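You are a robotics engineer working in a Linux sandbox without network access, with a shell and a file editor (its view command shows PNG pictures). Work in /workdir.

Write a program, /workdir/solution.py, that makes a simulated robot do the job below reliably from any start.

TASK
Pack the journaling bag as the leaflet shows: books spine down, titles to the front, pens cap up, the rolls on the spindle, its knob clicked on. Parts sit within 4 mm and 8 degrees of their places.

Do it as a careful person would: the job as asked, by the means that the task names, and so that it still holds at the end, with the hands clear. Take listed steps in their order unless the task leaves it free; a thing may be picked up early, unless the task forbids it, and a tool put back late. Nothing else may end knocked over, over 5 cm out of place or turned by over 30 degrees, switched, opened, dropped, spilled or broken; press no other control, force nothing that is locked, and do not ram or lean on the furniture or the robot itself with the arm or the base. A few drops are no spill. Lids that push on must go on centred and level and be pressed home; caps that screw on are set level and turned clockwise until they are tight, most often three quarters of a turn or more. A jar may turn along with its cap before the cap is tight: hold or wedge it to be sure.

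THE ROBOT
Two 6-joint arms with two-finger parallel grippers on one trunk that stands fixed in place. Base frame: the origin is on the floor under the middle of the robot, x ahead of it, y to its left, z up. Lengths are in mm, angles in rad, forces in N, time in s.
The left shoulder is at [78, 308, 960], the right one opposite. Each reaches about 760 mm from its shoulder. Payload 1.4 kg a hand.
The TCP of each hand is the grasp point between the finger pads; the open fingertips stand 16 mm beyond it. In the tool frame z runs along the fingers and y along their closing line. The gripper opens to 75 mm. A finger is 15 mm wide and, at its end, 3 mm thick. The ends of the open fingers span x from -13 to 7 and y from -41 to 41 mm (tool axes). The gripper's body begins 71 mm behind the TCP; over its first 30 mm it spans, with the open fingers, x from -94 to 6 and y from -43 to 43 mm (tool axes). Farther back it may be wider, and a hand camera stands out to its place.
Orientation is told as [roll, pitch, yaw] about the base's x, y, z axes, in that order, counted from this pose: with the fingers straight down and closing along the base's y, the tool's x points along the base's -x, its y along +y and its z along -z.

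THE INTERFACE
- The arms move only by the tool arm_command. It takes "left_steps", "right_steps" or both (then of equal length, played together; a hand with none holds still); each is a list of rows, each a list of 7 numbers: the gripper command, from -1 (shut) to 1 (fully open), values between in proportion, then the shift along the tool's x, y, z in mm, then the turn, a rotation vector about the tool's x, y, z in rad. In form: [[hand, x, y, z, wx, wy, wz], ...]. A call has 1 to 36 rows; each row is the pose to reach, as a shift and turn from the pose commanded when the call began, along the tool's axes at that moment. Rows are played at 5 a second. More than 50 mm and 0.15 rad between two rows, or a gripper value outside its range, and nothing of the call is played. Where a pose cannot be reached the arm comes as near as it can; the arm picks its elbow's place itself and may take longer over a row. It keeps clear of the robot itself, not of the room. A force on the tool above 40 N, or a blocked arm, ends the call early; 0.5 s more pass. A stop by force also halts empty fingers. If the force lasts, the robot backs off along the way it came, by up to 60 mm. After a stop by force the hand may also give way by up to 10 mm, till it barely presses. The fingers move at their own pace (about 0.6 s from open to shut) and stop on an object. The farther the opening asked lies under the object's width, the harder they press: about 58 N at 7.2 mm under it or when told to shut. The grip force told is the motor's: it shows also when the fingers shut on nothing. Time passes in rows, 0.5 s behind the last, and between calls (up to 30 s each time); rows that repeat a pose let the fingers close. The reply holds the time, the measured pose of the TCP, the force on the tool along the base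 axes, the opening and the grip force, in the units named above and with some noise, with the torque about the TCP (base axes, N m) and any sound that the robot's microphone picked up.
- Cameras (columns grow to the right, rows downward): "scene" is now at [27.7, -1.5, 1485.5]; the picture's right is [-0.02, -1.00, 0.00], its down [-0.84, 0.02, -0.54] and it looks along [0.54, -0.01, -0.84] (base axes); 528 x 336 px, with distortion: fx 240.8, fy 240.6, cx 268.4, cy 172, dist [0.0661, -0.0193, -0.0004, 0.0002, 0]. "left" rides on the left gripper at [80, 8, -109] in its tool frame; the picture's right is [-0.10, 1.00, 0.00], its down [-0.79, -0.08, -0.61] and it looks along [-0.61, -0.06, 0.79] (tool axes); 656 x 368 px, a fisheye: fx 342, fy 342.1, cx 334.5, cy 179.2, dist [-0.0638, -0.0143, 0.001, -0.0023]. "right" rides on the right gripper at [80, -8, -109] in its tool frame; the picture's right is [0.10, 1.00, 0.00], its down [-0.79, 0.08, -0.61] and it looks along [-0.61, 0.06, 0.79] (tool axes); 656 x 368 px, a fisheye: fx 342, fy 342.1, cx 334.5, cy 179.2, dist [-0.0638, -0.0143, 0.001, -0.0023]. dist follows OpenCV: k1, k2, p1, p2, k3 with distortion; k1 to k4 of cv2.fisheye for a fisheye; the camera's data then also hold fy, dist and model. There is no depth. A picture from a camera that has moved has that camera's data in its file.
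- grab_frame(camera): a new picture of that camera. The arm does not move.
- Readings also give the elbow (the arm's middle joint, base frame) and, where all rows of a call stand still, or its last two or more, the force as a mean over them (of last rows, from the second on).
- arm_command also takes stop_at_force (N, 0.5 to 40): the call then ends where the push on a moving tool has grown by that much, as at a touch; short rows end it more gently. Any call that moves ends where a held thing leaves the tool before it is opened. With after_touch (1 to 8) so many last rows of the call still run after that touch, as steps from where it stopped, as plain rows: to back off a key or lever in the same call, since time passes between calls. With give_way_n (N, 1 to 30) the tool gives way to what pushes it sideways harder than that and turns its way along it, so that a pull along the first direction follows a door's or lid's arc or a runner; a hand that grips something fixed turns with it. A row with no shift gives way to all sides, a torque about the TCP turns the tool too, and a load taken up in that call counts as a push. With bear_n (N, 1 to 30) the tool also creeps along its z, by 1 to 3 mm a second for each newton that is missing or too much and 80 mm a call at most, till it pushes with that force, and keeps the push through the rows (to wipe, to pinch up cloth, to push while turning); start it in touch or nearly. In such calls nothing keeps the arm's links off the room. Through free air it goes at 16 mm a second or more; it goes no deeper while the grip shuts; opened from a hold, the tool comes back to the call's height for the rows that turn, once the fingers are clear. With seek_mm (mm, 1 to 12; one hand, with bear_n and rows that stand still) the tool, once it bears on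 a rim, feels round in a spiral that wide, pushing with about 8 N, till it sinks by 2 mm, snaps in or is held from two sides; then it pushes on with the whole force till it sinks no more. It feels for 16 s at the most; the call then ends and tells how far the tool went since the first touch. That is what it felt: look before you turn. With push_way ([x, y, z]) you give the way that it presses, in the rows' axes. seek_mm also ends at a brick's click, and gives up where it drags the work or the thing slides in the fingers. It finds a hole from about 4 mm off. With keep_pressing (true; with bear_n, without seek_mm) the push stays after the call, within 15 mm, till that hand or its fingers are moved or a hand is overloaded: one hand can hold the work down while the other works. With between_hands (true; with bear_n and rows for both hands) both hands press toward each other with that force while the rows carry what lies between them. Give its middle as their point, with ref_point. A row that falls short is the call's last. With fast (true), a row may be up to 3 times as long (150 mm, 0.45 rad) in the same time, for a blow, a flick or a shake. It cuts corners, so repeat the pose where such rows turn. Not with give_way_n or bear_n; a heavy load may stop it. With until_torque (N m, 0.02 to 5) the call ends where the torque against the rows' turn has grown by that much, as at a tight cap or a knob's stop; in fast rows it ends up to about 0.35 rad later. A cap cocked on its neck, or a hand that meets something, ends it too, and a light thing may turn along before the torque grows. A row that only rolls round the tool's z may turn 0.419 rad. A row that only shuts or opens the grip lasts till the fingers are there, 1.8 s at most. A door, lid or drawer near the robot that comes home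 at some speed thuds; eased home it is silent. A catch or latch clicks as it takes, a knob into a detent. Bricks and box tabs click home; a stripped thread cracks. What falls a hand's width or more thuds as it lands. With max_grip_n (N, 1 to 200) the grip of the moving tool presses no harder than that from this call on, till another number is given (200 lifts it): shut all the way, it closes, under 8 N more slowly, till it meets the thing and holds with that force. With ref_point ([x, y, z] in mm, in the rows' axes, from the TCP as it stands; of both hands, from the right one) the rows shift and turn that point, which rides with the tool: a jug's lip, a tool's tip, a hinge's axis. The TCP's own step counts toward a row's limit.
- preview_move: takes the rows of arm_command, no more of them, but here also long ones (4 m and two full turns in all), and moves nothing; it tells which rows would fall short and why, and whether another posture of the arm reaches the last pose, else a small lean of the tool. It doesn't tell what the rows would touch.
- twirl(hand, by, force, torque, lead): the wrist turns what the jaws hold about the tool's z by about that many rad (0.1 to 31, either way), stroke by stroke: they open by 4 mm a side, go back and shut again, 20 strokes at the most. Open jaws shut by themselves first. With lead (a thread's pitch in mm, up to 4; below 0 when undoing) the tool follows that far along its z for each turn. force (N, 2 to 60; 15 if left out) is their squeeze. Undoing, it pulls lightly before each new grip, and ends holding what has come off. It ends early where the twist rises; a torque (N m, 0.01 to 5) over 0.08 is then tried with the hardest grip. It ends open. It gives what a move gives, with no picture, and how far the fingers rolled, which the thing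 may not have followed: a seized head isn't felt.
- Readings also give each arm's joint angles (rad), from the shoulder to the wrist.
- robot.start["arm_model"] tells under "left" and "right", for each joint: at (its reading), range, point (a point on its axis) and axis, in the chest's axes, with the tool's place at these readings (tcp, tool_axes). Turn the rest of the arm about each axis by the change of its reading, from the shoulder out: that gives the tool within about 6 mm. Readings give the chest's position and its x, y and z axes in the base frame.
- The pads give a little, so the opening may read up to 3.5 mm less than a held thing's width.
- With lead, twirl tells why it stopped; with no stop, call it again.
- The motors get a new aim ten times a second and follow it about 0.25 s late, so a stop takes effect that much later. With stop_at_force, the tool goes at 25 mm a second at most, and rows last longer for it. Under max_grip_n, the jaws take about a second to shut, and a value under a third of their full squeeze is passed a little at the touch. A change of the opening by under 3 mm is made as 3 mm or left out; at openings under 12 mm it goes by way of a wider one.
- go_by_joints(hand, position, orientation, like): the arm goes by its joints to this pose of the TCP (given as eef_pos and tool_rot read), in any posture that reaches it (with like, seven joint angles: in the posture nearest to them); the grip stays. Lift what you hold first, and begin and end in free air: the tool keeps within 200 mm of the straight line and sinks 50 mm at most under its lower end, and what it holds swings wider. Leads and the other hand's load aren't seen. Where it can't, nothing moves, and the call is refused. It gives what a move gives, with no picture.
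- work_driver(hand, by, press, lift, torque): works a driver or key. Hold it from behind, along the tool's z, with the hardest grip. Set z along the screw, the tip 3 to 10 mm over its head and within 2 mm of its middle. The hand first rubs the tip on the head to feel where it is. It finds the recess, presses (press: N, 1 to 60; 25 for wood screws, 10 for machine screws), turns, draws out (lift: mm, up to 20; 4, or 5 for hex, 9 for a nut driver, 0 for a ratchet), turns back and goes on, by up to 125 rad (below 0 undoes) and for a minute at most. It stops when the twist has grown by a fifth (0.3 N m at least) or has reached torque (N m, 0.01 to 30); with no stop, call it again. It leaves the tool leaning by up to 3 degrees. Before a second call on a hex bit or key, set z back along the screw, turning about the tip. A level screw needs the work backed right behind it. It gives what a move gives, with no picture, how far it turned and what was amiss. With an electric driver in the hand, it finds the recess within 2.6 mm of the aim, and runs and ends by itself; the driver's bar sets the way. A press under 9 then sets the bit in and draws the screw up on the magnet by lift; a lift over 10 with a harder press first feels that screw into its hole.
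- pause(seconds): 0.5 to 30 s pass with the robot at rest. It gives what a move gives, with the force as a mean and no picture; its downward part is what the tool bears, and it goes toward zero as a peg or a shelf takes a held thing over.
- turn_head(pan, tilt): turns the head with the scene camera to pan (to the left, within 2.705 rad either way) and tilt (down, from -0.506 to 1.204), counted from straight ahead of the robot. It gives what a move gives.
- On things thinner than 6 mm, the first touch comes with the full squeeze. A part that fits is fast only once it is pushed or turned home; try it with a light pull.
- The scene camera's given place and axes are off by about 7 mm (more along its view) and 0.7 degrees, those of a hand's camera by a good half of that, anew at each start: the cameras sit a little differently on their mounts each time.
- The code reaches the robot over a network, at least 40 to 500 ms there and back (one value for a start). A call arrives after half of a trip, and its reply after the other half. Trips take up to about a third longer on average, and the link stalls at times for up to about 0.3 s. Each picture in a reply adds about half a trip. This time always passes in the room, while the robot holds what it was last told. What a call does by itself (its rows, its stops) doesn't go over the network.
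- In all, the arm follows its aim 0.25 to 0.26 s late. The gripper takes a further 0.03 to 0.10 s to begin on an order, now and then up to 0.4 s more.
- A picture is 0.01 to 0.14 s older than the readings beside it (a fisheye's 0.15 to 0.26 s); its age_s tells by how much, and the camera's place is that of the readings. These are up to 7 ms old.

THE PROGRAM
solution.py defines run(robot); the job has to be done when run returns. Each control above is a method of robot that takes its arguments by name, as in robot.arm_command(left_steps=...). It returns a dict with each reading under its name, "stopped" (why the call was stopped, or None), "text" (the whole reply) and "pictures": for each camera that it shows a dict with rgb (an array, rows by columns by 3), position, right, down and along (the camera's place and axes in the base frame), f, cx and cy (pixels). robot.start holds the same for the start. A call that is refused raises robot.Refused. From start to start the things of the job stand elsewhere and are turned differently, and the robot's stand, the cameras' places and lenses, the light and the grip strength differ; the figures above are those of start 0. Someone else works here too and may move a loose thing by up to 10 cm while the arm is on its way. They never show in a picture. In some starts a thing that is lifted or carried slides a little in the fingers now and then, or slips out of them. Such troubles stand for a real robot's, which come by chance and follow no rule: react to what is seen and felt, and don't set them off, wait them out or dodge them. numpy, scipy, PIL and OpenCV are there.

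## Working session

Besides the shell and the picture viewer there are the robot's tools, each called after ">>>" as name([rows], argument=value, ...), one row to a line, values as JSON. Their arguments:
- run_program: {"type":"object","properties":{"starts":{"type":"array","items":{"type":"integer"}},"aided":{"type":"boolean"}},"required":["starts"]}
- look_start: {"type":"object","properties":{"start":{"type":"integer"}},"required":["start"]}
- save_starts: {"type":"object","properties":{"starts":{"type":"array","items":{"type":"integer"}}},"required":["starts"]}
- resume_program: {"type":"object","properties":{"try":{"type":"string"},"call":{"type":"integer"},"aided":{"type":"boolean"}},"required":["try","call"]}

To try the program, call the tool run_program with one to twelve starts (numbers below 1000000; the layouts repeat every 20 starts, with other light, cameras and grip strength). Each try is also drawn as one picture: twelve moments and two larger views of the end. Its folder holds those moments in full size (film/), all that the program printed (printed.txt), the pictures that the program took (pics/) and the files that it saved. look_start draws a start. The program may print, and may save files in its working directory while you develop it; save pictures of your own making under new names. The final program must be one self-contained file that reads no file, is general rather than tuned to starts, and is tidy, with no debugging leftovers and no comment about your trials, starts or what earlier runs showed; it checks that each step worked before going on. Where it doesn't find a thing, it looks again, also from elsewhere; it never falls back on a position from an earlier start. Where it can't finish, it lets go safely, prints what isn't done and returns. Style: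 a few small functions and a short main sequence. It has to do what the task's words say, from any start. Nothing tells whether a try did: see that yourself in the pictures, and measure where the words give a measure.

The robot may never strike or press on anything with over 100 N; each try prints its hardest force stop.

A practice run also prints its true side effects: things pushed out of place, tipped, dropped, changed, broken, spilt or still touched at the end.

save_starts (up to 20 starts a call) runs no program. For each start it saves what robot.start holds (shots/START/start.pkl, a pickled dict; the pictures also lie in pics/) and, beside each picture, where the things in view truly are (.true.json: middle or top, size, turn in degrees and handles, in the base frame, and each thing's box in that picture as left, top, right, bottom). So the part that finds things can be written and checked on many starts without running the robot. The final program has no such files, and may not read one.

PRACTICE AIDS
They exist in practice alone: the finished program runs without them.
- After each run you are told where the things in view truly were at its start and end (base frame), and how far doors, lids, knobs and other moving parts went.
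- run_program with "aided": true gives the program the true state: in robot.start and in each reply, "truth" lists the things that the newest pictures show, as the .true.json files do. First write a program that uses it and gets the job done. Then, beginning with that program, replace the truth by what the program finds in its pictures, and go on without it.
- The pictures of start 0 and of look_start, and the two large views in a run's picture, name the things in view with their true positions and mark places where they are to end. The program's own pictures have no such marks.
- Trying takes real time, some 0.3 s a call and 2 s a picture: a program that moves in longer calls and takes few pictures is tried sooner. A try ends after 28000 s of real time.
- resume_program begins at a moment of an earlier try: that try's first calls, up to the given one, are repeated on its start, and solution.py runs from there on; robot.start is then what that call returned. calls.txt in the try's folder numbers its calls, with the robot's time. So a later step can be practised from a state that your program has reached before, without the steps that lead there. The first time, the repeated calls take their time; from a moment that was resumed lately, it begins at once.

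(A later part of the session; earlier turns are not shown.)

>>> run_program(starts=[70,71,72,73,74,75,76,77,78,79])

```text
start 70: the program ran to its end; ended at 1269 s after 462 calls; force stops 0; side effects: none; picture: runs/022_start70/film.png
truly, at the start (base frame, mm): journaling bag middle [480.0, -145.0, 805.0], turned -90.0 degrees; ticket album middle [370.0, 101.0, 796.0], turned -90.0 degrees; pocket diary middle [408.0, 101.0, 802.0], turned -90.0 degrees; sketchbook middle [446.0, 101.0, 808.0], turned -90.0 degrees; travel journal middle [484.0, 101.0, 816.0], turned -90.0 degrees; felt pen middle [497.0, -378.0, 823.0], turned -89.0 degrees; felt pen middle [542.0, -325.0, 823.0], turned -89.0 degrees; felt pen middle [452.0, -431.0, 823.0], turned -89.0 degrees; felt pen middle [543.0, -377.0, 823.0], turned -89.0 degrees; felt pen middle [498.0, -430.0, 823.0], turned -89.0 degrees; short ruler middle [499.0, -326.0, 831.0], turned -89.0 degrees; paste stick middle [451.0, -379.0, 810.0], turned -89.0 degrees; sleeved eraser middle [404.0, -328.0, 798.0], turned -89.0 degrees; correction roller middle [590.0, -212.0, 786.0], turned -180.0 degrees; peg stamp middle [344.0, -322.0, 780.0], turned 114.0 degrees; small ink pad middle [382.0, -512.0, 777.0], turned -172.0 degrees
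truly, at the end (base frame, mm): journaling bag middle [479.0, -145.0, 805.0], turned -90.0 degrees; ticket album middle [480.0, -101.0, 805.0], turned -91.0 degrees; pocket diary middle [496.0, -100.0, 811.0], turned -90.0 degrees; sketchbook middle [515.0, -98.0, 817.0], turned -90.0 degrees; travel journal middle [538.0, -100.0, 825.0], turned -90.0 degrees; felt pen middle [453.0, -34.0, 827.0], turned -90.0 degrees; felt pen middle [452.0, -64.0, 827.0], turned 90.0 degrees; felt pen middle [451.0, -94.0, 827.0], turned -45.0 degrees; felt pen middle [452.0, -124.0, 827.0], turned -15.0 degrees; felt pen middle [452.0, -154.0, 827.0], turned 15.0 degrees; short ruler middle [452.0, -197.0, 835.0], turned -90.0 degrees; paste stick middle [458.0, -248.0, 812.0], turned -45.0 degrees; sleeved eraser middle [425.0, -46.0, 813.0], turned -90.0 degrees; correction roller middle [425.0, -105.0, 819.0], turned -91.0 degrees; peg stamp middle [424.0, -166.0, 813.0], turned 180.0 degrees; small ink pad middle [424.0, -232.0, 814.0], turned -90.0 degrees
The bag is packed.
end real 3445s cpu 198s rss 355 {'go_by_joints': 3, 'arm_command': 2412, 'turn_head': 4, 'grab_frame': 604}

start 71: the program ran to its end; ended at 1041 s after 410 calls; force stops 0; side effects: none; picture: runs/022_start71/film.png
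truly, at the start (base frame, mm): journaling bag middle [425.0, -35.0, 805.0], turned -86.0 degrees; ticket album middle [335.0, 212.0, 796.0], turned -84.0 degrees; pocket diary middle [372.0, 216.0, 802.0], turned -84.0 degrees; sketchbook middle [410.0, 220.0, 808.0], turned -84.0 degrees; travel journal middle [448.0, 224.0, 816.0], turned -84.0 degrees; felt pen middle [442.0, -307.0, 823.0], turned -88.0 degrees; felt pen middle [486.0, -253.0, 823.0], turned -88.0 degrees; felt pen middle [398.0, -360.0, 823.0], turned -88.0 degrees; felt pen middle [488.0, -305.0, 823.0], turned -88.0 degrees; felt pen middle [444.0, -359.0, 823.0], turned -88.0 degrees; short ruler middle [444.0, -255.0, 831.0], turned -88.0 degrees; paste stick middle [396.0, -309.0, 810.0], turned -88.0 degrees; sleeved eraser middle [348.0, -258.0, 798.0], turned -88.0 degrees; correction roller middle [287.0, -340.0, 786.0], turned -20.0 degrees; peg stamp middle [302.0, -418.0, 780.0], turned 165.0 degrees; small ink pad middle [296.0, -183.0, 777.0], turned 89.0 degrees
truly, at the end (base frame, mm): journaling bag middle [423.0, -35.0, 805.0], turned -86.0 degrees; ticket album middle [420.0, 10.0, 805.0], turned -86.0 degrees; pocket diary middle [437.0, 13.0, 811.0], turned -86.0 degrees; sketchbook middle [455.0, 13.0, 817.0], turned -86.0 degrees; travel journal middle [478.0, 15.0, 825.0], turned -86.0 degrees; felt pen middle [389.0, 72.0, 827.0], turned -71.0 degrees; felt pen middle [389.0, 43.0, 827.0], turned 109.0 degrees; felt pen middle [392.0, 14.0, 827.0], turned -41.0 degrees; felt pen middle [394.0, -16.0, 827.0], turned 139.0 degrees; felt pen middle [397.0, -48.0, 827.0], turned 19.0 degrees; short ruler middle [398.0, -90.0, 835.0], turned -86.0 degrees; paste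 stick middle [410.0, -138.0, 812.0], turned -100.0 degrees; sleeved eraser middle [362.0, 60.0, 813.0], turned -86.0 degrees; correction roller middle [367.0, 1.0, 819.0], turned -86.0 degrees; peg stamp middle [370.0, -60.0, 813.0], turned -86.0 degrees; small ink pad middle [374.0, -125.0, 814.0], turned 94.0 degrees
The bag is packed.
end real 2978s cpu 196s rss 325 {'go_by_joints': 2, 'arm_command': 2074, 'turn_head': 5, 'grab_frame': 486}

start 72: the program ran to its end; ended at 2374 s after 834 calls; force stops 0; side effects: none; picture: runs/022_start72/film.png
truly, at the start (base frame, mm): journaling bag middle [359.0, 15.0, 805.0], turned -92.0 degrees; ticket album middle [263.0, 265.0, 796.0], turned -93.0 degrees; pocket diary middle [300.0, 264.0, 802.0], turned -93.0 degrees; sketchbook middle [338.0, 262.0, 808.0], turned -93.0 degrees; travel journal middle [376.0, 260.0, 816.0], turned -93.0 degrees; felt pen middle [373.0, -245.0, 823.0], turned -90.0 degrees; felt pen middle [419.0, -193.0, 823.0], turned -90.0 degrees; felt pen middle [327.0, -297.0, 823.0], turned -90.0 degrees; felt pen middle [419.0, -245.0, 823.0], turned -90.0 degrees; felt pen middle [373.0, -297.0, 823.0], turned -90.0 degrees; short ruler middle [376.0, -193.0, 831.0], turned -90.0 degrees; paste stick middle [327.0, -245.0, 810.0], turned -90.0 degrees; sleeved eraser middle [281.0, -193.0, 798.0], turned -90.0 degrees; correction roller middle [246.0, -234.0, 786.0], turned -71.0 degrees; peg stamp middle [226.0, -122.0, 780.0], turned -67.0 degrees; small ink pad middle [466.0, -194.0, 777.0], turned -169.0 degrees
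truly, at the end (base frame, mm): journaling bag middle [355.0, 15.0, 805.0], turned -91.0 degrees; ticket album middle [356.0, 61.0, 805.0], turned -91.0 degrees; pocket diary middle [372.0, 59.0, 811.0], turned -91.0 degrees; sketchbook middle [393.0, 61.0, 817.0], turned -92.0 degrees; travel journal middle [413.0, 60.0, 825.0], turned -91.0 degrees; felt pen middle [329.0, 127.0, 827.0], turned -62.0 degrees; felt pen middle [328.0, 97.0, 827.0], turned 119.0 degrees; felt pen middle [328.0, 67.0, 827.0], turned 119.0 degrees; felt pen middle [327.0, 37.0, 827.0], turned 119.0 degrees; felt pen middle [326.0, 7.0, 827.0], turned -1.0 degrees; short ruler middle [324.0, -36.0, 835.0], turned -91.0 degrees; paste stick middle [332.0, -87.0, 812.0], turned -122.0 degrees; sleeved eraser middle [303.0, 116.0, 813.0], turned -91.0 degrees; correction roller middle [301.0, 57.0, 819.0], turned 88.0 degrees; peg stamp middle [300.0, -5.0, 813.0], turned -2.0 degrees; small ink pad middle [298.0, -70.0, 814.0], turned -91.0 degrees
Trying again: the pocket diary is not where it was.
Trying again: the grip on the pocket diary has failed.
Trying again: the grip on the pocket diary has failed.
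Trying again: the pocket diary is not to be seen.
Trying again: the pocket diary is not where it was.
Trying again: the pocket diary is not to be seen.
Trying again: the pocket diary is not to be seen.
Trying again: the pocket diary is not where it was.
Trying again: the pocket diary is not to be seen.
The bag is packed.
end real 5656s cpu 492s rss 361 {'go_by_joints': 3, 'arm_command': 4046, 'turn_head': 3, 'grab_frame': 883}

start 73: the program ran to its end; ended at 1497 s after 562 calls; force stops 0; side effects: none; picture: runs/022_start73/film.png
truly, at the start (base frame, mm): journaling bag middle [465.0, -49.0, 805.0], turned -97.0 degrees; ticket album middle [353.0, 205.0, 796.0], turned -88.0 degrees; pocket diary middle [391.0, 207.0, 802.0], turned -88.0 degrees; sketchbook middle [429.0, 208.0, 808.0], turned -88.0 degrees; travel journal middle [467.0, 209.0, 816.0], turned -88.0 degrees; felt pen middle [453.0, -322.0, 823.0], turned -87.0 degrees; felt pen middle [496.0, -267.0, 823.0], turned -87.0 degrees; felt pen middle [411.0, -377.0, 823.0], turned -87.0 degrees; felt pen middle [499.0, -319.0, 823.0], turned -87.0 degrees; felt pen middle [456.0, -374.0, 823.0], turned -87.0 degrees; short ruler middle [454.0, -270.0, 831.0], turned -87.0 degrees; paste stick middle [407.0, -325.0, 810.0], turned -87.0 degrees; sleeved eraser middle [358.0, -276.0, 798.0], turned -87.0 degrees; correction roller middle [291.0, -153.0, 786.0], turned -30.0 degrees; peg stamp middle [295.0, -6.0, 780.0], turned -155.0 degrees; small ink pad middle [293.0, -314.0, 777.0], turned 65.0 degrees
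truly, at the end (base frame, mm): journaling bag middle [401.0, -70.0, 805.0], turned -98.0 degrees; ticket album middle [407.0, -23.0, 805.0], turned -98.0 degrees; pocket diary middle [425.0, -26.0, 811.0], turned -98.0 degrees; sketchbook middle [442.0, -29.0, 817.0], turned -98.0 degrees; travel journal middle [464.0, -32.0, 825.0], turned -98.0 degrees; felt pen middle [389.0, 44.0, 827.0], turned -84.0 degrees; felt pen middle [384.0, 15.0, 827.0], turned 112.0 degrees; felt pen middle [380.0, -15.0, 827.0], turned -54.0 degrees; felt pen middle [376.0, -45.0, 827.0], turned 126.0 degrees; felt pen middle [371.0, -75.0, 827.0], turned 7.0 degrees; short ruler middle [364.0, -116.0, 835.0], turned -98.0 degrees; paste stick middle [365.0, -168.0, 812.0], turned 97.0 degrees; sleeved eraser middle [361.0, 36.0, 813.0], turned -98.0 degrees; correction roller middle [352.0, -23.0, 819.0], turned -98.0 degrees; peg stamp middle [343.0, -83.0, 813.0], turned 82.0 degrees; small ink pad middle [334.0, -148.0, 814.0], turned 82.0 degrees
Trying again: the bag is not where it was.
Trying again: the sketchbook does not go in.
Trying again: the correction roller is not where it was.
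The bag is packed.
end real 3978s cpu 243s rss 362 {'go_by_joints': 2, 'arm_command': 2982, 'turn_head': 11, 'grab_frame': 605}

start 74: the program ran to its end; ended at 1092 s after 443 calls; force stops 0; side effects: none; picture: runs/022_start74/film.png
truly, at the start (base frame, mm): journaling bag middle [488.0, -46.0, 805.0], turned -85.0 degrees; ticket album middle [402.0, 209.0, 796.0], turned -91.0 degrees; pocket diary middle [440.0, 208.0, 802.0], turned -91.0 degrees; sketchbook middle [478.0, 207.0, 808.0], turned -91.0 degrees; travel journal middle [516.0, 207.0, 816.0], turned -91.0 degrees; felt pen middle [487.0, -289.0, 823.0], turned -88.0 degrees; felt pen middle [531.0, -235.0, 823.0], turned -88.0 degrees; felt pen middle [443.0, -342.0, 823.0], turned -88.0 degrees; felt pen middle [533.0, -287.0, 823.0], turned -88.0 degrees; felt pen middle [489.0, -341.0, 823.0], turned -88.0 degrees; short ruler middle [488.0, -236.0, 831.0], turned -88.0 degrees; paste stick middle [441.0, -290.0, 810.0], turned -88.0 degrees; sleeved eraser middle [393.0, -240.0, 798.0], turned -88.0 degrees; correction roller middle [607.0, -88.0, 786.0], turned -34.0 degrees; peg stamp middle [436.0, -397.0, 780.0], turned 52.0 degrees; small ink pad middle [567.0, -249.0, 777.0], turned 65.0 degrees
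truly, at the end (base frame, mm): journaling bag middle [484.0, -44.0, 805.0], turned -85.0 degrees; ticket album middle [480.0, 2.0, 805.0], turned -85.0 degrees; pocket diary middle [497.0, 4.0, 811.0], turned -85.0 degrees; sketchbook middle [516.0, 6.0, 817.0], turned -85.0 degrees; travel journal middle [537.0, 7.0, 825.0], turned -85.0 degrees; felt pen middle [446.0, 64.0, 827.0], turned -55.0 degrees; felt pen middle [448.0, 34.0, 827.0], turned 95.0 degrees; felt pen middle [450.0, 5.0, 827.0], turned -55.0 degrees; felt pen middle [453.0, -25.0, 827.0], turned 5.0 degrees; felt pen middle [458.0, -56.0, 827.0], turned 20.0 degrees; short ruler middle [458.0, -99.0, 835.0], turned -85.0 degrees; paste stick middle [473.0, -147.0, 812.0], turned -99.0 degrees; sleeved eraser middle [421.0, 52.0, 813.0], turned -83.0 degrees; correction roller middle [426.0, -10.0, 819.0], turned 95.0 degrees; peg stamp middle [431.0, -71.0, 813.0], turned 5.0 degrees; small ink pad middle [437.0, -134.0, 814.0], turned 95.0 degrees
Trying again: the bag is not where it was.
Trying again: the correction roller is not where it was.
The bag is packed.
end real 3221s cpu 200s rss 382 {'go_by_joints': 6, 'arm_command': 2296, 'turn_head': 4, 'grab_frame': 486}

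start 75: the program ran to its end; ended at 935 s after 365 calls; force stops 0; side effects: kit pen red is still touched; picture: runs/022_start75/film.png
truly, at the start (base frame, mm): journaling bag middle [490.0, 37.0, 805.0], turned -167.0 degrees; ticket album middle [456.0, 285.0, 796.0], turned -95.0 degrees; pocket diary middle [494.0, 281.0, 802.0], turned -95.0 degrees; sketchbook middle [532.0, 278.0, 808.0], turned -95.0 degrees; travel journal middle [570.0, 275.0, 816.0], turned -95.0 degrees; felt pen middle [486.0, -223.0, 823.0], turned -93.0 degrees; felt pen middle [535.0, -174.0, 823.0], turned -93.0 degrees; felt pen middle [437.0, -272.0, 823.0], turned -93.0 degrees; felt pen middle [532.0, -226.0, 823.0], turned -93.0 degrees; felt pen middle [483.0, -275.0, 823.0], turned -93.0 degrees; short ruler middle [493.0, -171.0, 831.0], turned -93.0 degrees; paste stick middle [440.0, -220.0, 810.0], turned -93.0 degrees; sleeved eraser middle [397.0, -166.0, 798.0], turned -93.0 degrees; correction roller middle [411.0, -310.0, 786.0], turned 179.0 degrees; peg stamp middle [524.0, -95.0, 780.0], turned -63.0 degrees; small ink pad middle [354.0, -226.0, 777.0], turned 160.0 degrees
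truly, at the end (base frame, mm): journaling bag middle [486.0, 38.0, 805.0], turned -167.0 degrees; ticket album middle [530.0, 48.0, 805.0], turned -167.0 degrees; pocket diary middle [532.0, 32.0, 811.0], turned -167.0 degrees; sketchbook middle [538.0, 12.0, 817.0], turned -167.0 degrees; travel journal middle [544.0, -7.0, 825.0], turned -167.0 degrees; felt pen middle [487.0, -224.0, 865.0], turned -93.0 degrees; felt pen middle [535.0, -174.0, 823.0], turned -93.0 degrees; felt pen middle [437.0, -272.0, 823.0], turned -93.0 degrees; felt pen middle [532.0, -226.0, 823.0], turned -93.0 degrees; felt pen middle [483.0, -275.0, 823.0], turned -93.0 degrees; paste stick middle [383.0, 36.0, 812.0], turned 28.0 degrees; sleeved eraser middle [571.0, 114.0, 813.0], turned -167.0 degrees; small ink pad middle [391.0, 71.0, 814.0], turned -167.0 degrees; dotted tape roll middle [411.0, -13.0, 812.0], turned 73.0 degrees; dotted tape roll middle [411.0, -12.0, 827.0], turned -157.0 degrees; dotted tape roll middle [410.0, -13.0, 842.0], turned 92.0 degrees
Trying again: the travel journal is not where it was.
Trying again: the correction roller is not where it was.
CRASH
end real 2616s cpu 167s rss 340 {'go_by_joints': 3, 'arm_command': 1764, 'turn_head': 3, 'grab_frame': 441}

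start 76: the program ran to its end; ended at 1123 s after 413 calls; force stops 0; side effects: none; picture: runs/022_start76/film.png
truly, at the start (base frame, mm): journaling bag middle [356.0, -5.0, 805.0], turned -90.0 degrees; ticket album middle [356.0, 248.0, 796.0], turned -86.0 degrees; pocket diary middle [394.0, 250.0, 802.0], turned -86.0 degrees; sketchbook middle [432.0, 253.0, 808.0], turned -86.0 degrees; travel journal middle [470.0, 255.0, 816.0], turned -86.0 degrees; felt pen middle [373.0, -245.0, 823.0], turned -90.0 degrees; felt pen middle [419.0, -193.0, 823.0], turned -90.0 degrees; felt pen middle [327.0, -297.0, 823.0], turned -90.0 degrees; felt pen middle [419.0, -245.0, 823.0], turned -90.0 degrees; felt pen middle [373.0, -297.0, 823.0], turned -90.0 degrees; short ruler middle [376.0, -193.0, 831.0], turned -90.0 degrees; paste stick middle [327.0, -245.0, 810.0], turned -90.0 degrees; sleeved eraser middle [281.0, -193.0, 798.0], turned -90.0 degrees; correction roller middle [515.0, 3.0, 786.0], turned 12.0 degrees; peg stamp middle [457.0, -178.0, 780.0], turned -176.0 degrees; small ink pad middle [248.0, -359.0, 777.0], turned 35.0 degrees
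truly, at the end (base frame, mm): journaling bag middle [355.0, -5.0, 805.0], turned -90.0 degrees; ticket album middle [356.0, 42.0, 805.0], turned -90.0 degrees; pocket diary middle [371.0, 42.0, 811.0], turned -90.0 degrees; sketchbook middle [392.0, 42.0, 817.0], turned -90.0 degrees; travel journal middle [413.0, 42.0, 825.0], turned -90.0 degrees; felt pen middle [327.0, 105.0, 827.0], turned -75.0 degrees; felt pen middle [327.0, 76.0, 827.0], turned 105.0 degrees; felt pen middle [327.0, 46.0, 827.0], turned 120.0 degrees; felt pen middle [327.0, 16.0, 827.0], turned 120.0 degrees; felt pen middle [327.0, -15.0, 827.0], turned 1.0 degrees; short ruler middle [326.0, -58.0, 835.0], turned -90.0 degrees; paste stick middle [335.0, -108.0, 812.0], turned -120.0 degrees; sleeved eraser middle [300.0, 96.0, 813.0], turned -90.0 degrees; correction roller middle [302.0, 36.0, 819.0], turned 90.0 degrees; peg stamp middle [301.0, -27.0, 813.0], turned 180.0 degrees; small ink pad middle [301.0, -92.0, 814.0], turned 90.0 degrees
The bag is packed.
end real 3195s cpu 180s rss 373 {'go_by_joints': 3, 'arm_command': 2257, 'turn_head': 4, 'grab_frame': 523}

start 77: the program ran to its end; ended at 1506 s after 509 calls; force stops 0; side effects: none; picture: runs/022_start77/film.png
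truly, at the start (base frame, mm): journaling bag middle [397.0, 5.0, 805.0], turned -98.0 degrees; ticket album middle [352.0, 256.0, 796.0], turned -74.0 degrees; pocket diary middle [388.0, 266.0, 802.0], turned -74.0 degrees; sketchbook middle [425.0, 277.0, 808.0], turned -74.0 degrees; travel journal middle [461.0, 287.0, 816.0], turned -74.0 degrees; felt pen middle [348.0, -237.0, 823.0], turned -90.0 degrees; felt pen middle [393.0, -185.0, 823.0], turned -90.0 degrees; felt pen middle [302.0, -289.0, 823.0], turned -90.0 degrees; felt pen middle [394.0, -237.0, 823.0], turned -90.0 degrees; felt pen middle [348.0, -289.0, 823.0], turned -90.0 degrees; short ruler middle [351.0, -185.0, 831.0], turned -90.0 degrees; paste stick middle [302.0, -237.0, 810.0], turned -90.0 degrees; sleeved eraser middle [255.0, -186.0, 798.0], turned -90.0 degrees; correction roller middle [401.0, -337.0, 786.0], turned -59.0 degrees; peg stamp middle [464.0, -244.0, 780.0], turned 99.0 degrees; small ink pad middle [369.0, -351.0, 777.0], turned 87.0 degrees
truly, at the end (base frame, mm): journaling bag middle [397.0, 4.0, 805.0], turned -98.0 degrees; ticket album middle [404.0, 50.0, 805.0], turned -98.0 degrees; pocket diary middle [421.0, 47.0, 811.0], turned -98.0 degrees; sketchbook middle [441.0, 45.0, 817.0], turned -98.0 degrees; travel journal middle [461.0, 42.0, 825.0], turned -98.0 degrees; felt pen middle [386.0, 117.0, 827.0], turned -83.0 degrees; felt pen middle [380.0, 88.0, 827.0], turned 112.0 degrees; felt pen middle [376.0, 59.0, 827.0], turned -9.0 degrees; felt pen middle [372.0, 29.0, 827.0], turned 112.0 degrees; felt pen middle [368.0, -3.0, 827.0], turned -7.0 degrees; short ruler middle [365.0, -43.0, 835.0], turned -98.0 degrees; paste stick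 middle [362.0, -93.0, 812.0], turned 82.0 degrees; sleeved eraser middle [357.0, 110.0, 813.0], turned -98.0 degrees; correction roller middle [349.0, 51.0, 819.0], turned -98.0 degrees; peg stamp middle [340.0, -11.0, 813.0], turned -8.0 degrees; small ink pad middle [332.0, -74.0, 814.0], turned 82.0 degrees
Trying again: the bag is not where it was.
Trying again: the bag is not where it was.
Trying again: the bag is not where it was.
Trying again: the bag is not where it was.
Trying again: the bag is not where it was.
Trying again: the bag is not where it was.
Trying again: the bag is not where it was.
Trying again: the bag is not where it was.
Trying again: the bag is not where it was.
Trying again: the bag is not where it was.
The bag is packed.
end real 4333s cpu 305s rss 399 {'go_by_joints': 3, 'arm_command': 3160, 'turn_head': 32, 'grab_frame': 595}

start 78: the program ran to its end; ended at 1084 s after 422 calls; force stops 0; side effects: none; picture: runs/022_start78/film.png
truly, at the start (base frame, mm): journaling bag middle [488.0, -56.0, 805.0], turned -90.0 degrees; ticket album middle [427.0, 219.0, 796.0], turned -100.0 degrees; pocket diary middle [465.0, 212.0, 802.0], turned -100.0 degrees; sketchbook middle [502.0, 206.0, 808.0], turned -100.0 degrees; travel journal middle [540.0, 199.0, 816.0], turned -100.0 degrees; felt pen middle [490.0, -295.0, 823.0], turned -90.0 degrees; felt pen middle [536.0, -243.0, 823.0], turned -90.0 degrees; felt pen middle [444.0, -347.0, 823.0], turned -90.0 degrees; felt pen middle [536.0, -295.0, 823.0], turned -90.0 degrees; felt pen middle [490.0, -347.0, 823.0], turned -90.0 degrees; short ruler middle [494.0, -243.0, 831.0], turned -90.0 degrees; paste stick middle [444.0, -295.0, 810.0], turned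 -90.0 degrees; sleeved eraser middle [398.0, -243.0, 798.0], turned -90.0 degrees; correction roller middle [375.0, -41.0, 786.0], turned 66.0 degrees; peg stamp middle [389.0, -413.0, 780.0], turned -150.0 degrees; small ink pad middle [332.0, -276.0, 777.0], turned -72.0 degrees
truly, at the end (base frame, mm): journaling bag middle [486.0, -55.0, 805.0], turned -90.0 degrees; ticket album middle [486.0, -10.0, 805.0], turned -90.0 degrees; pocket diary middle [503.0, -8.0, 811.0], turned -90.0 degrees; sketchbook middle [523.0, -8.0, 817.0], turned -90.0 degrees; travel journal middle [544.0, -8.0, 825.0], turned -90.0 degrees; felt pen middle [457.0, 56.0, 827.0], turned -75.0 degrees; felt pen middle [457.0, 26.0, 827.0], turned 15.0 degrees; felt pen middle [458.0, -4.0, 827.0], turned -61.0 degrees; felt pen middle [458.0, -34.0, 827.0], turned 0.0 degrees; felt pen middle [459.0, -65.0, 827.0], turned 0.0 degrees; short ruler middle [456.0, -108.0, 835.0], turned -90.0 degrees; paste stick middle [466.0, -156.0, 812.0], turned -78.0 degrees; sleeved eraser middle [431.0, 44.0, 813.0], turned -90.0 degrees; correction roller middle [432.0, -14.0, 819.0], turned 90.0 degrees; peg stamp middle [432.0, -78.0, 813.0], turned -90.0 degrees; small ink pad middle [432.0, -142.0, 814.0], turned -90.0 degrees
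Trying again: the black roll is not where it was.
The bag is packed.
end real 3193s cpu 198s rss 399 {'go_by_joints': 7, 'arm_command': 2242, 'turn_head': 3, 'grab_frame': 505}

start 79: the program ran to its end; ended at 1133 s after 464 calls; force stops 0; side effects: none; picture: runs/022_start79/film.png
truly, at the start (base frame, mm): journaling bag middle [431.0, -7.0, 805.0], turned -102.0 degrees; ticket album middle [323.0, 270.0, 796.0], turned -95.0 degrees; pocket diary middle [360.0, 266.0, 802.0], turned -95.0 degrees; sketchbook middle [398.0, 262.0, 808.0], turned -95.0 degrees; travel journal middle [436.0, 259.0, 816.0], turned -95.0 degrees; felt pen middle [360.0, -253.0, 823.0], turned -91.0 degrees; felt pen middle [407.0, -202.0, 823.0], turned -91.0 degrees; felt pen middle [313.0, -304.0, 823.0], turned -91.0 degrees; felt pen middle [406.0, -254.0, 823.0], turned -91.0 degrees; felt pen middle [359.0, -305.0, 823.0], turned -91.0 degrees; short ruler middle [365.0, -201.0, 831.0], turned -91.0 degrees; paste stick middle [314.0, -252.0, 810.0], turned -91.0 degrees; sleeved eraser middle [269.0, -198.0, 798.0], turned -91.0 degrees; correction roller middle [239.0, 13.0, 786.0], turned 52.0 degrees; peg stamp middle [459.0, -309.0, 780.0], turned -178.0 degrees; small ink pad middle [468.0, -196.0, 777.0], turned 34.0 degrees
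truly, at the end (base frame, mm): journaling bag middle [429.0, -6.0, 805.0], turned -102.0 degrees; ticket album middle [439.0, 39.0, 805.0], turned -102.0 degrees; pocket diary middle [455.0, 34.0, 811.0], turned -102.0 degrees; sketchbook middle [474.0, 30.0, 817.0], turned -102.0 degrees; travel journal middle [495.0, 27.0, 825.0], turned -102.0 degrees; felt pen middle [423.0, 108.0, 827.0], turned -42.0 degrees; felt pen middle [417.0, 77.0, 827.0], turned -87.0 degrees; felt pen middle [411.0, 49.0, 827.0], turned -13.0 degrees; felt pen middle [406.0, 20.0, 827.0], turned 123.0 degrees; felt pen middle [399.0, -9.0, 827.0], turned -12.0 degrees; short ruler middle [392.0, -53.0, 835.0], turned -102.0 degrees; paste stick middle [387.0, -101.0, 812.0], turned 77.0 degrees; sleeved eraser middle [395.0, 102.0, 813.0], turned -102.0 degrees; correction roller middle [384.0, 44.0, 819.0], turned 79.0 degrees; peg stamp middle [370.0, -18.0, 813.0], turned -102.0 degrees; small ink pad middle [358.0, -80.0, 814.0], turned 78.0 degrees
Trying again: the pocket diary is not where it was.
The bag is packed.
end real 3344s cpu 199s rss 356 {'go_by_joints': 2, 'arm_command': 2410, 'turn_head': 26, 'grab_frame': 481}
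```

```bash
cd /workdir; tail -32 runs/022_start75/notes.txt | cut -c1-220; for s in 70 71 72 73 74 75 76 77 78 79; do echo "## $s"; grep -E "MISHAP|STOPPED|TEXT|sameness|CLICK|MISSING|ENTER.*False|SINK.*False|FAILED" runs/022_start$s/notes.txt | cut -c1-110 | tr '\n' ';' ; echo; done
```

```text
                          ~~~~~~~~^^^^^^^^^^^^
  File "solution.py", line 1963, in pack_all
    if name in STACK and set(left) & set(STACK) or not pack(room, room.things[name]):
                                                       ~~~~^^^^^^^^^^^^^^^^^^^^^^^^^
  File "solution.py", line 2020, in new
    r = old(*a, **k)
  File "solution.py", line 1935, in pack
    put(room, insertion if failures < 2 and insertion.cost < HOPELESS else to_station(room, part))
    ~~~^^^^^^^^^^^^^^^^^^^^^^^^^^^^^^^^^^^^^^^^^^^^^^^^^^^^^^^^^^^^^^^^^^^^^^^^^^^^^^^^^^^^^^^^^^^
  File "solution.py", line 1872, in put
    insertion.carry_out()
    ~~~~~~~~~~~~~~~~~~~^^
  File "solution.py", line 1852, in carry_out
    self.room.go(self.arm, self.tool)
    ~~~~~~~~~~~~^^^^^^^^^^^^^^^^^^^^^
  File "solution.py", line 1353, in go
    arm.follow(route(arm, goal, self.obstacles()))
    ~~~~~~~~~~^^^^^^^^^^^^^^^^^^^^^^^^^^^^^^^^^^^^
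  File "solution.py", line 1002, in follow
    played = self.play(np.vstack([rows, rows[-1]]))
  File "solution.py", line 978, in play
    self.note(self.robot.arm_command(**{self.name + '_steps': steps.tolist()}, **options))
              ~~~~~~~~~~~~~~~~~~~~~~^^^^^^^^^^^^^^^^^^^^^^^^^^^^^^^^^^^^^^^^^^^^^^^^^^^^^
  File "solution.py", line 2006, in call
    t0 = time.time(); r = getattr(s.r, name)(**kw); REAL[name] = REAL.get(name, 0) + time.time() - t0
                          ~~~~~~~~~~~~~~~~~~^^^^^^
           ~~~~~~~~~~~~^^
Refused: row 3 steps farther than a row can; nothing moved
## 70
[45]   sameness 1.000;[45]   sameness 1.000;[45]   sameness 1.000;[256] TEXT heard: snap;[257] CLICK True xyz [  0.4   1.  -10.7] deg [ 0.1 -0.1 -0.1] F [ 0.7 -0.4 -4.2];
## 71
[59]   sameness 0.996;[59]   sameness 0.996;[59]   sameness 0.995;[206] TEXT heard: snap;[207] CLICK True xyz [-0.4 -0.8 -8.8] deg [-0.1 -0.4  0.2] F [ 1.6 -2.3 -0.2];
## 72
[53]   sameness 0.996;[53]   sameness 0.997;[53]   sameness 0.997;[92] MISHAP the pocket diary is not where it was;[111] MISSING pocket diary [375.3  65.7] -91.0;[122] MISHAP the grip on the pocket diary has failed;[131] MISHAP the grip on the pocket diary has failed;[145] MISSING pocket diary [367.6  67. ] -91.0;[188] MISSING pocket diary [367.6  66.9] -91.0;[194] MISHAP the pocket diary is not to be seen;[214] MISSING pocket diary [367.5  66.6] -91.0;[246] MISSING pocket diary [367.6  66.6] -91.0;[271] MISHAP the pocket diary is not where it was;[284] MISSING pocket diary [371.6  66.8] -91.0;[318] MISSING pocket diary [371.5  66.9] -91.0;[324] MISHAP the pocket diary is not to be seen;[337] MISSING pocket diary [371.5  67. ] -91.0;[364] MISSING pocket diary [371.5  67. ] -91.0;[370] MISHAP the pocket diary is not to be seen;[385] MISSING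 pocket diary [371.5  67. ] -91.0;[420] MISSING pocket diary [371.5  67.1] -91.0;[446] MISHAP the pocket diary is not where it was;[461] MISSING pocket diary [371.5  67.1] -91.0;[491] MISSING pocket diary [371.6  67.2] -91.0;[497] MISHAP the pocket diary is not to be seen;[631] TEXT heard: snap;[632] CLICK True xyz [-0.7 -0.4 -9.8] deg [ 0.3 -0.5 -0.1] F [-1.4  1.8 -4.6];
## 73
[52]   sameness -0.039;[52] MISHAP the bag is not where it was;[105]   sameness 0.998;[105]   sameness 0.999;[105]   sameness 0.998;[143] SINK pocket diary False xyz [  6.1   2.2 -12.4] deg [ 1.8 -1.2  0.3] F [-0.5 -2.4  9.4];[171] SINK sketchbook False xyz [ -0.1   2.7 -13. ] deg [ 2.5 -0.   0.4] F [ 0.6 -2.6  8.7];[179] ENTER sketchbook False;[189] SINK sketchbook False xyz [  8.    3.1 -15.4] deg [ 2.3 -1.5  0.4] F [-0.5 -3.1  7.6];[198] SINK sketchbook False xyz [ 10.4   1.5 -20.7] deg [ 1.8 -1.5  0.4] F [-2.7  0.1  7.6];[206] ENTER sketchbook False;[214] ENTER sketchbook False;[215] MISHAP the sketchbook does not go in;[252] SINK sketchbook False xyz [  4.1   3.5 -10.8] deg [ 2.  -1.3  0.7] F [ 0.  -1.5  7.7];[352] TEXT heard: snap;[353] CLICK True xyz [ -0.3  -1.9 -10.3] deg [ 0.  -0.1  0. ] F [-2.7  4.4 -4.9];[376] MISHAP the correction roller is not where it was;
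## 74
[50]   sameness 0.999;[50]   sameness 0.999;[50]   sameness 0.999;[181] MISHAP the bag is not where it was;[204] TEXT heard: snap;[204] STOPPED stopped in row 12 (left hand): the arm was blocked; the commanded pose is now the measured one;[206] CLICK True xyz [  0.1  -0.8 -10.8] deg [0.  0.3 0.1] F [-3.   3.1  1.4];[223] ENTER eraser False;[230] ENTER eraser False;[242] MISHAP the correction roller is not where it was;
## 75
[49]   sameness 0.997;[49]   sameness 0.999;[49]   sameness 0.998;[88] SINK pocket diary False xyz [-4.7  1.6 -9.7] deg [ 1.3  1.8 -0.1] F [1.9 0.2 7.6];[97] SINK pocket diary False xyz [ -7.    1.1 -10.7] deg [ 1.1  2.2 -0.3] F [-0.3  1.2  7.9];[129] MISHAP the travel journal is not where it was;[224] TEXT heard: snap;[225] CLICK True xyz [-2.1  1.5 -6.6] deg [0.4 0.1 0.3] F [-0.2  0.1 -1. ];[254] MISHAP the correction roller is not where it was;
## 76
[50]   sameness 0.999;[50]   sameness 1.000;[50]   sameness 0.999;[201] TEXT heard: snap;[202] CLICK True xyz [ 1.  -0.4 -9.3] deg [-0.2  0.2 -0.1] F [ 0.7 -0.6 -1.9];
## 77
[51]   sameness 0.999;[51]   sameness 0.999;[51]   sameness 0.999;[205] ENTER knob False;[213] TEXT heard: snap;[214] CLICK True xyz [ 0.1 -3.  -6.9] deg [-0.4 -0.3  0.3] F [-1.1  0.2  0.4];[354] MISHAP the bag is not where it was;[363] MISHAP the bag is not where it was;[372] MISHAP the bag is not where it was;[381] MISHAP the bag is not where it was;[390] MISHAP the bag is not where it was;[399] MISHAP the bag is not where it was;[408] MISHAP the bag is not where it was;[417] MISHAP the bag is not where it was;[426] MISHAP the bag is not where it was;[472] MISHAP the bag is not where it was;
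## 78
[55]   sameness 0.999;[55]   sameness 0.999;[55]   sameness 0.999;[169] MISHAP the black roll is not where it was;[209] TEXT heard: snap;[209] STOPPED stopped in row 13 (left hand): the arm was blocked; the commanded pose is now the measured one;[211] CLICK True xyz [-3.3  1.  -9.8] deg [ 0.4  0.7 -0.2] F [-2.3  4.1  1. ];
## 79
[50]   sameness 0.999;[50]   sameness 0.999;[50]   sameness 0.999;[89] SINK pocket diary False xyz [  8.3   2.2 -17.8] deg [ 1.6 -1.   0.1] F [-3.4 -0.9  7.2];[98] SINK pocket diary False xyz [  7.1   1.5 -18.8] deg [ 1.1 -1.4  0.5] F [-1.2 -1.2  7.6];[105] ENTER pocket diary False;[118] MISHAP the pocket diary is not where it was;[258] TEXT heard: snap;[259] CLICK True xyz [ 1.5  0.1 -8.9] deg [0.2 0.3 0.2] F [ 0.5 -0.7 -1.5];
```

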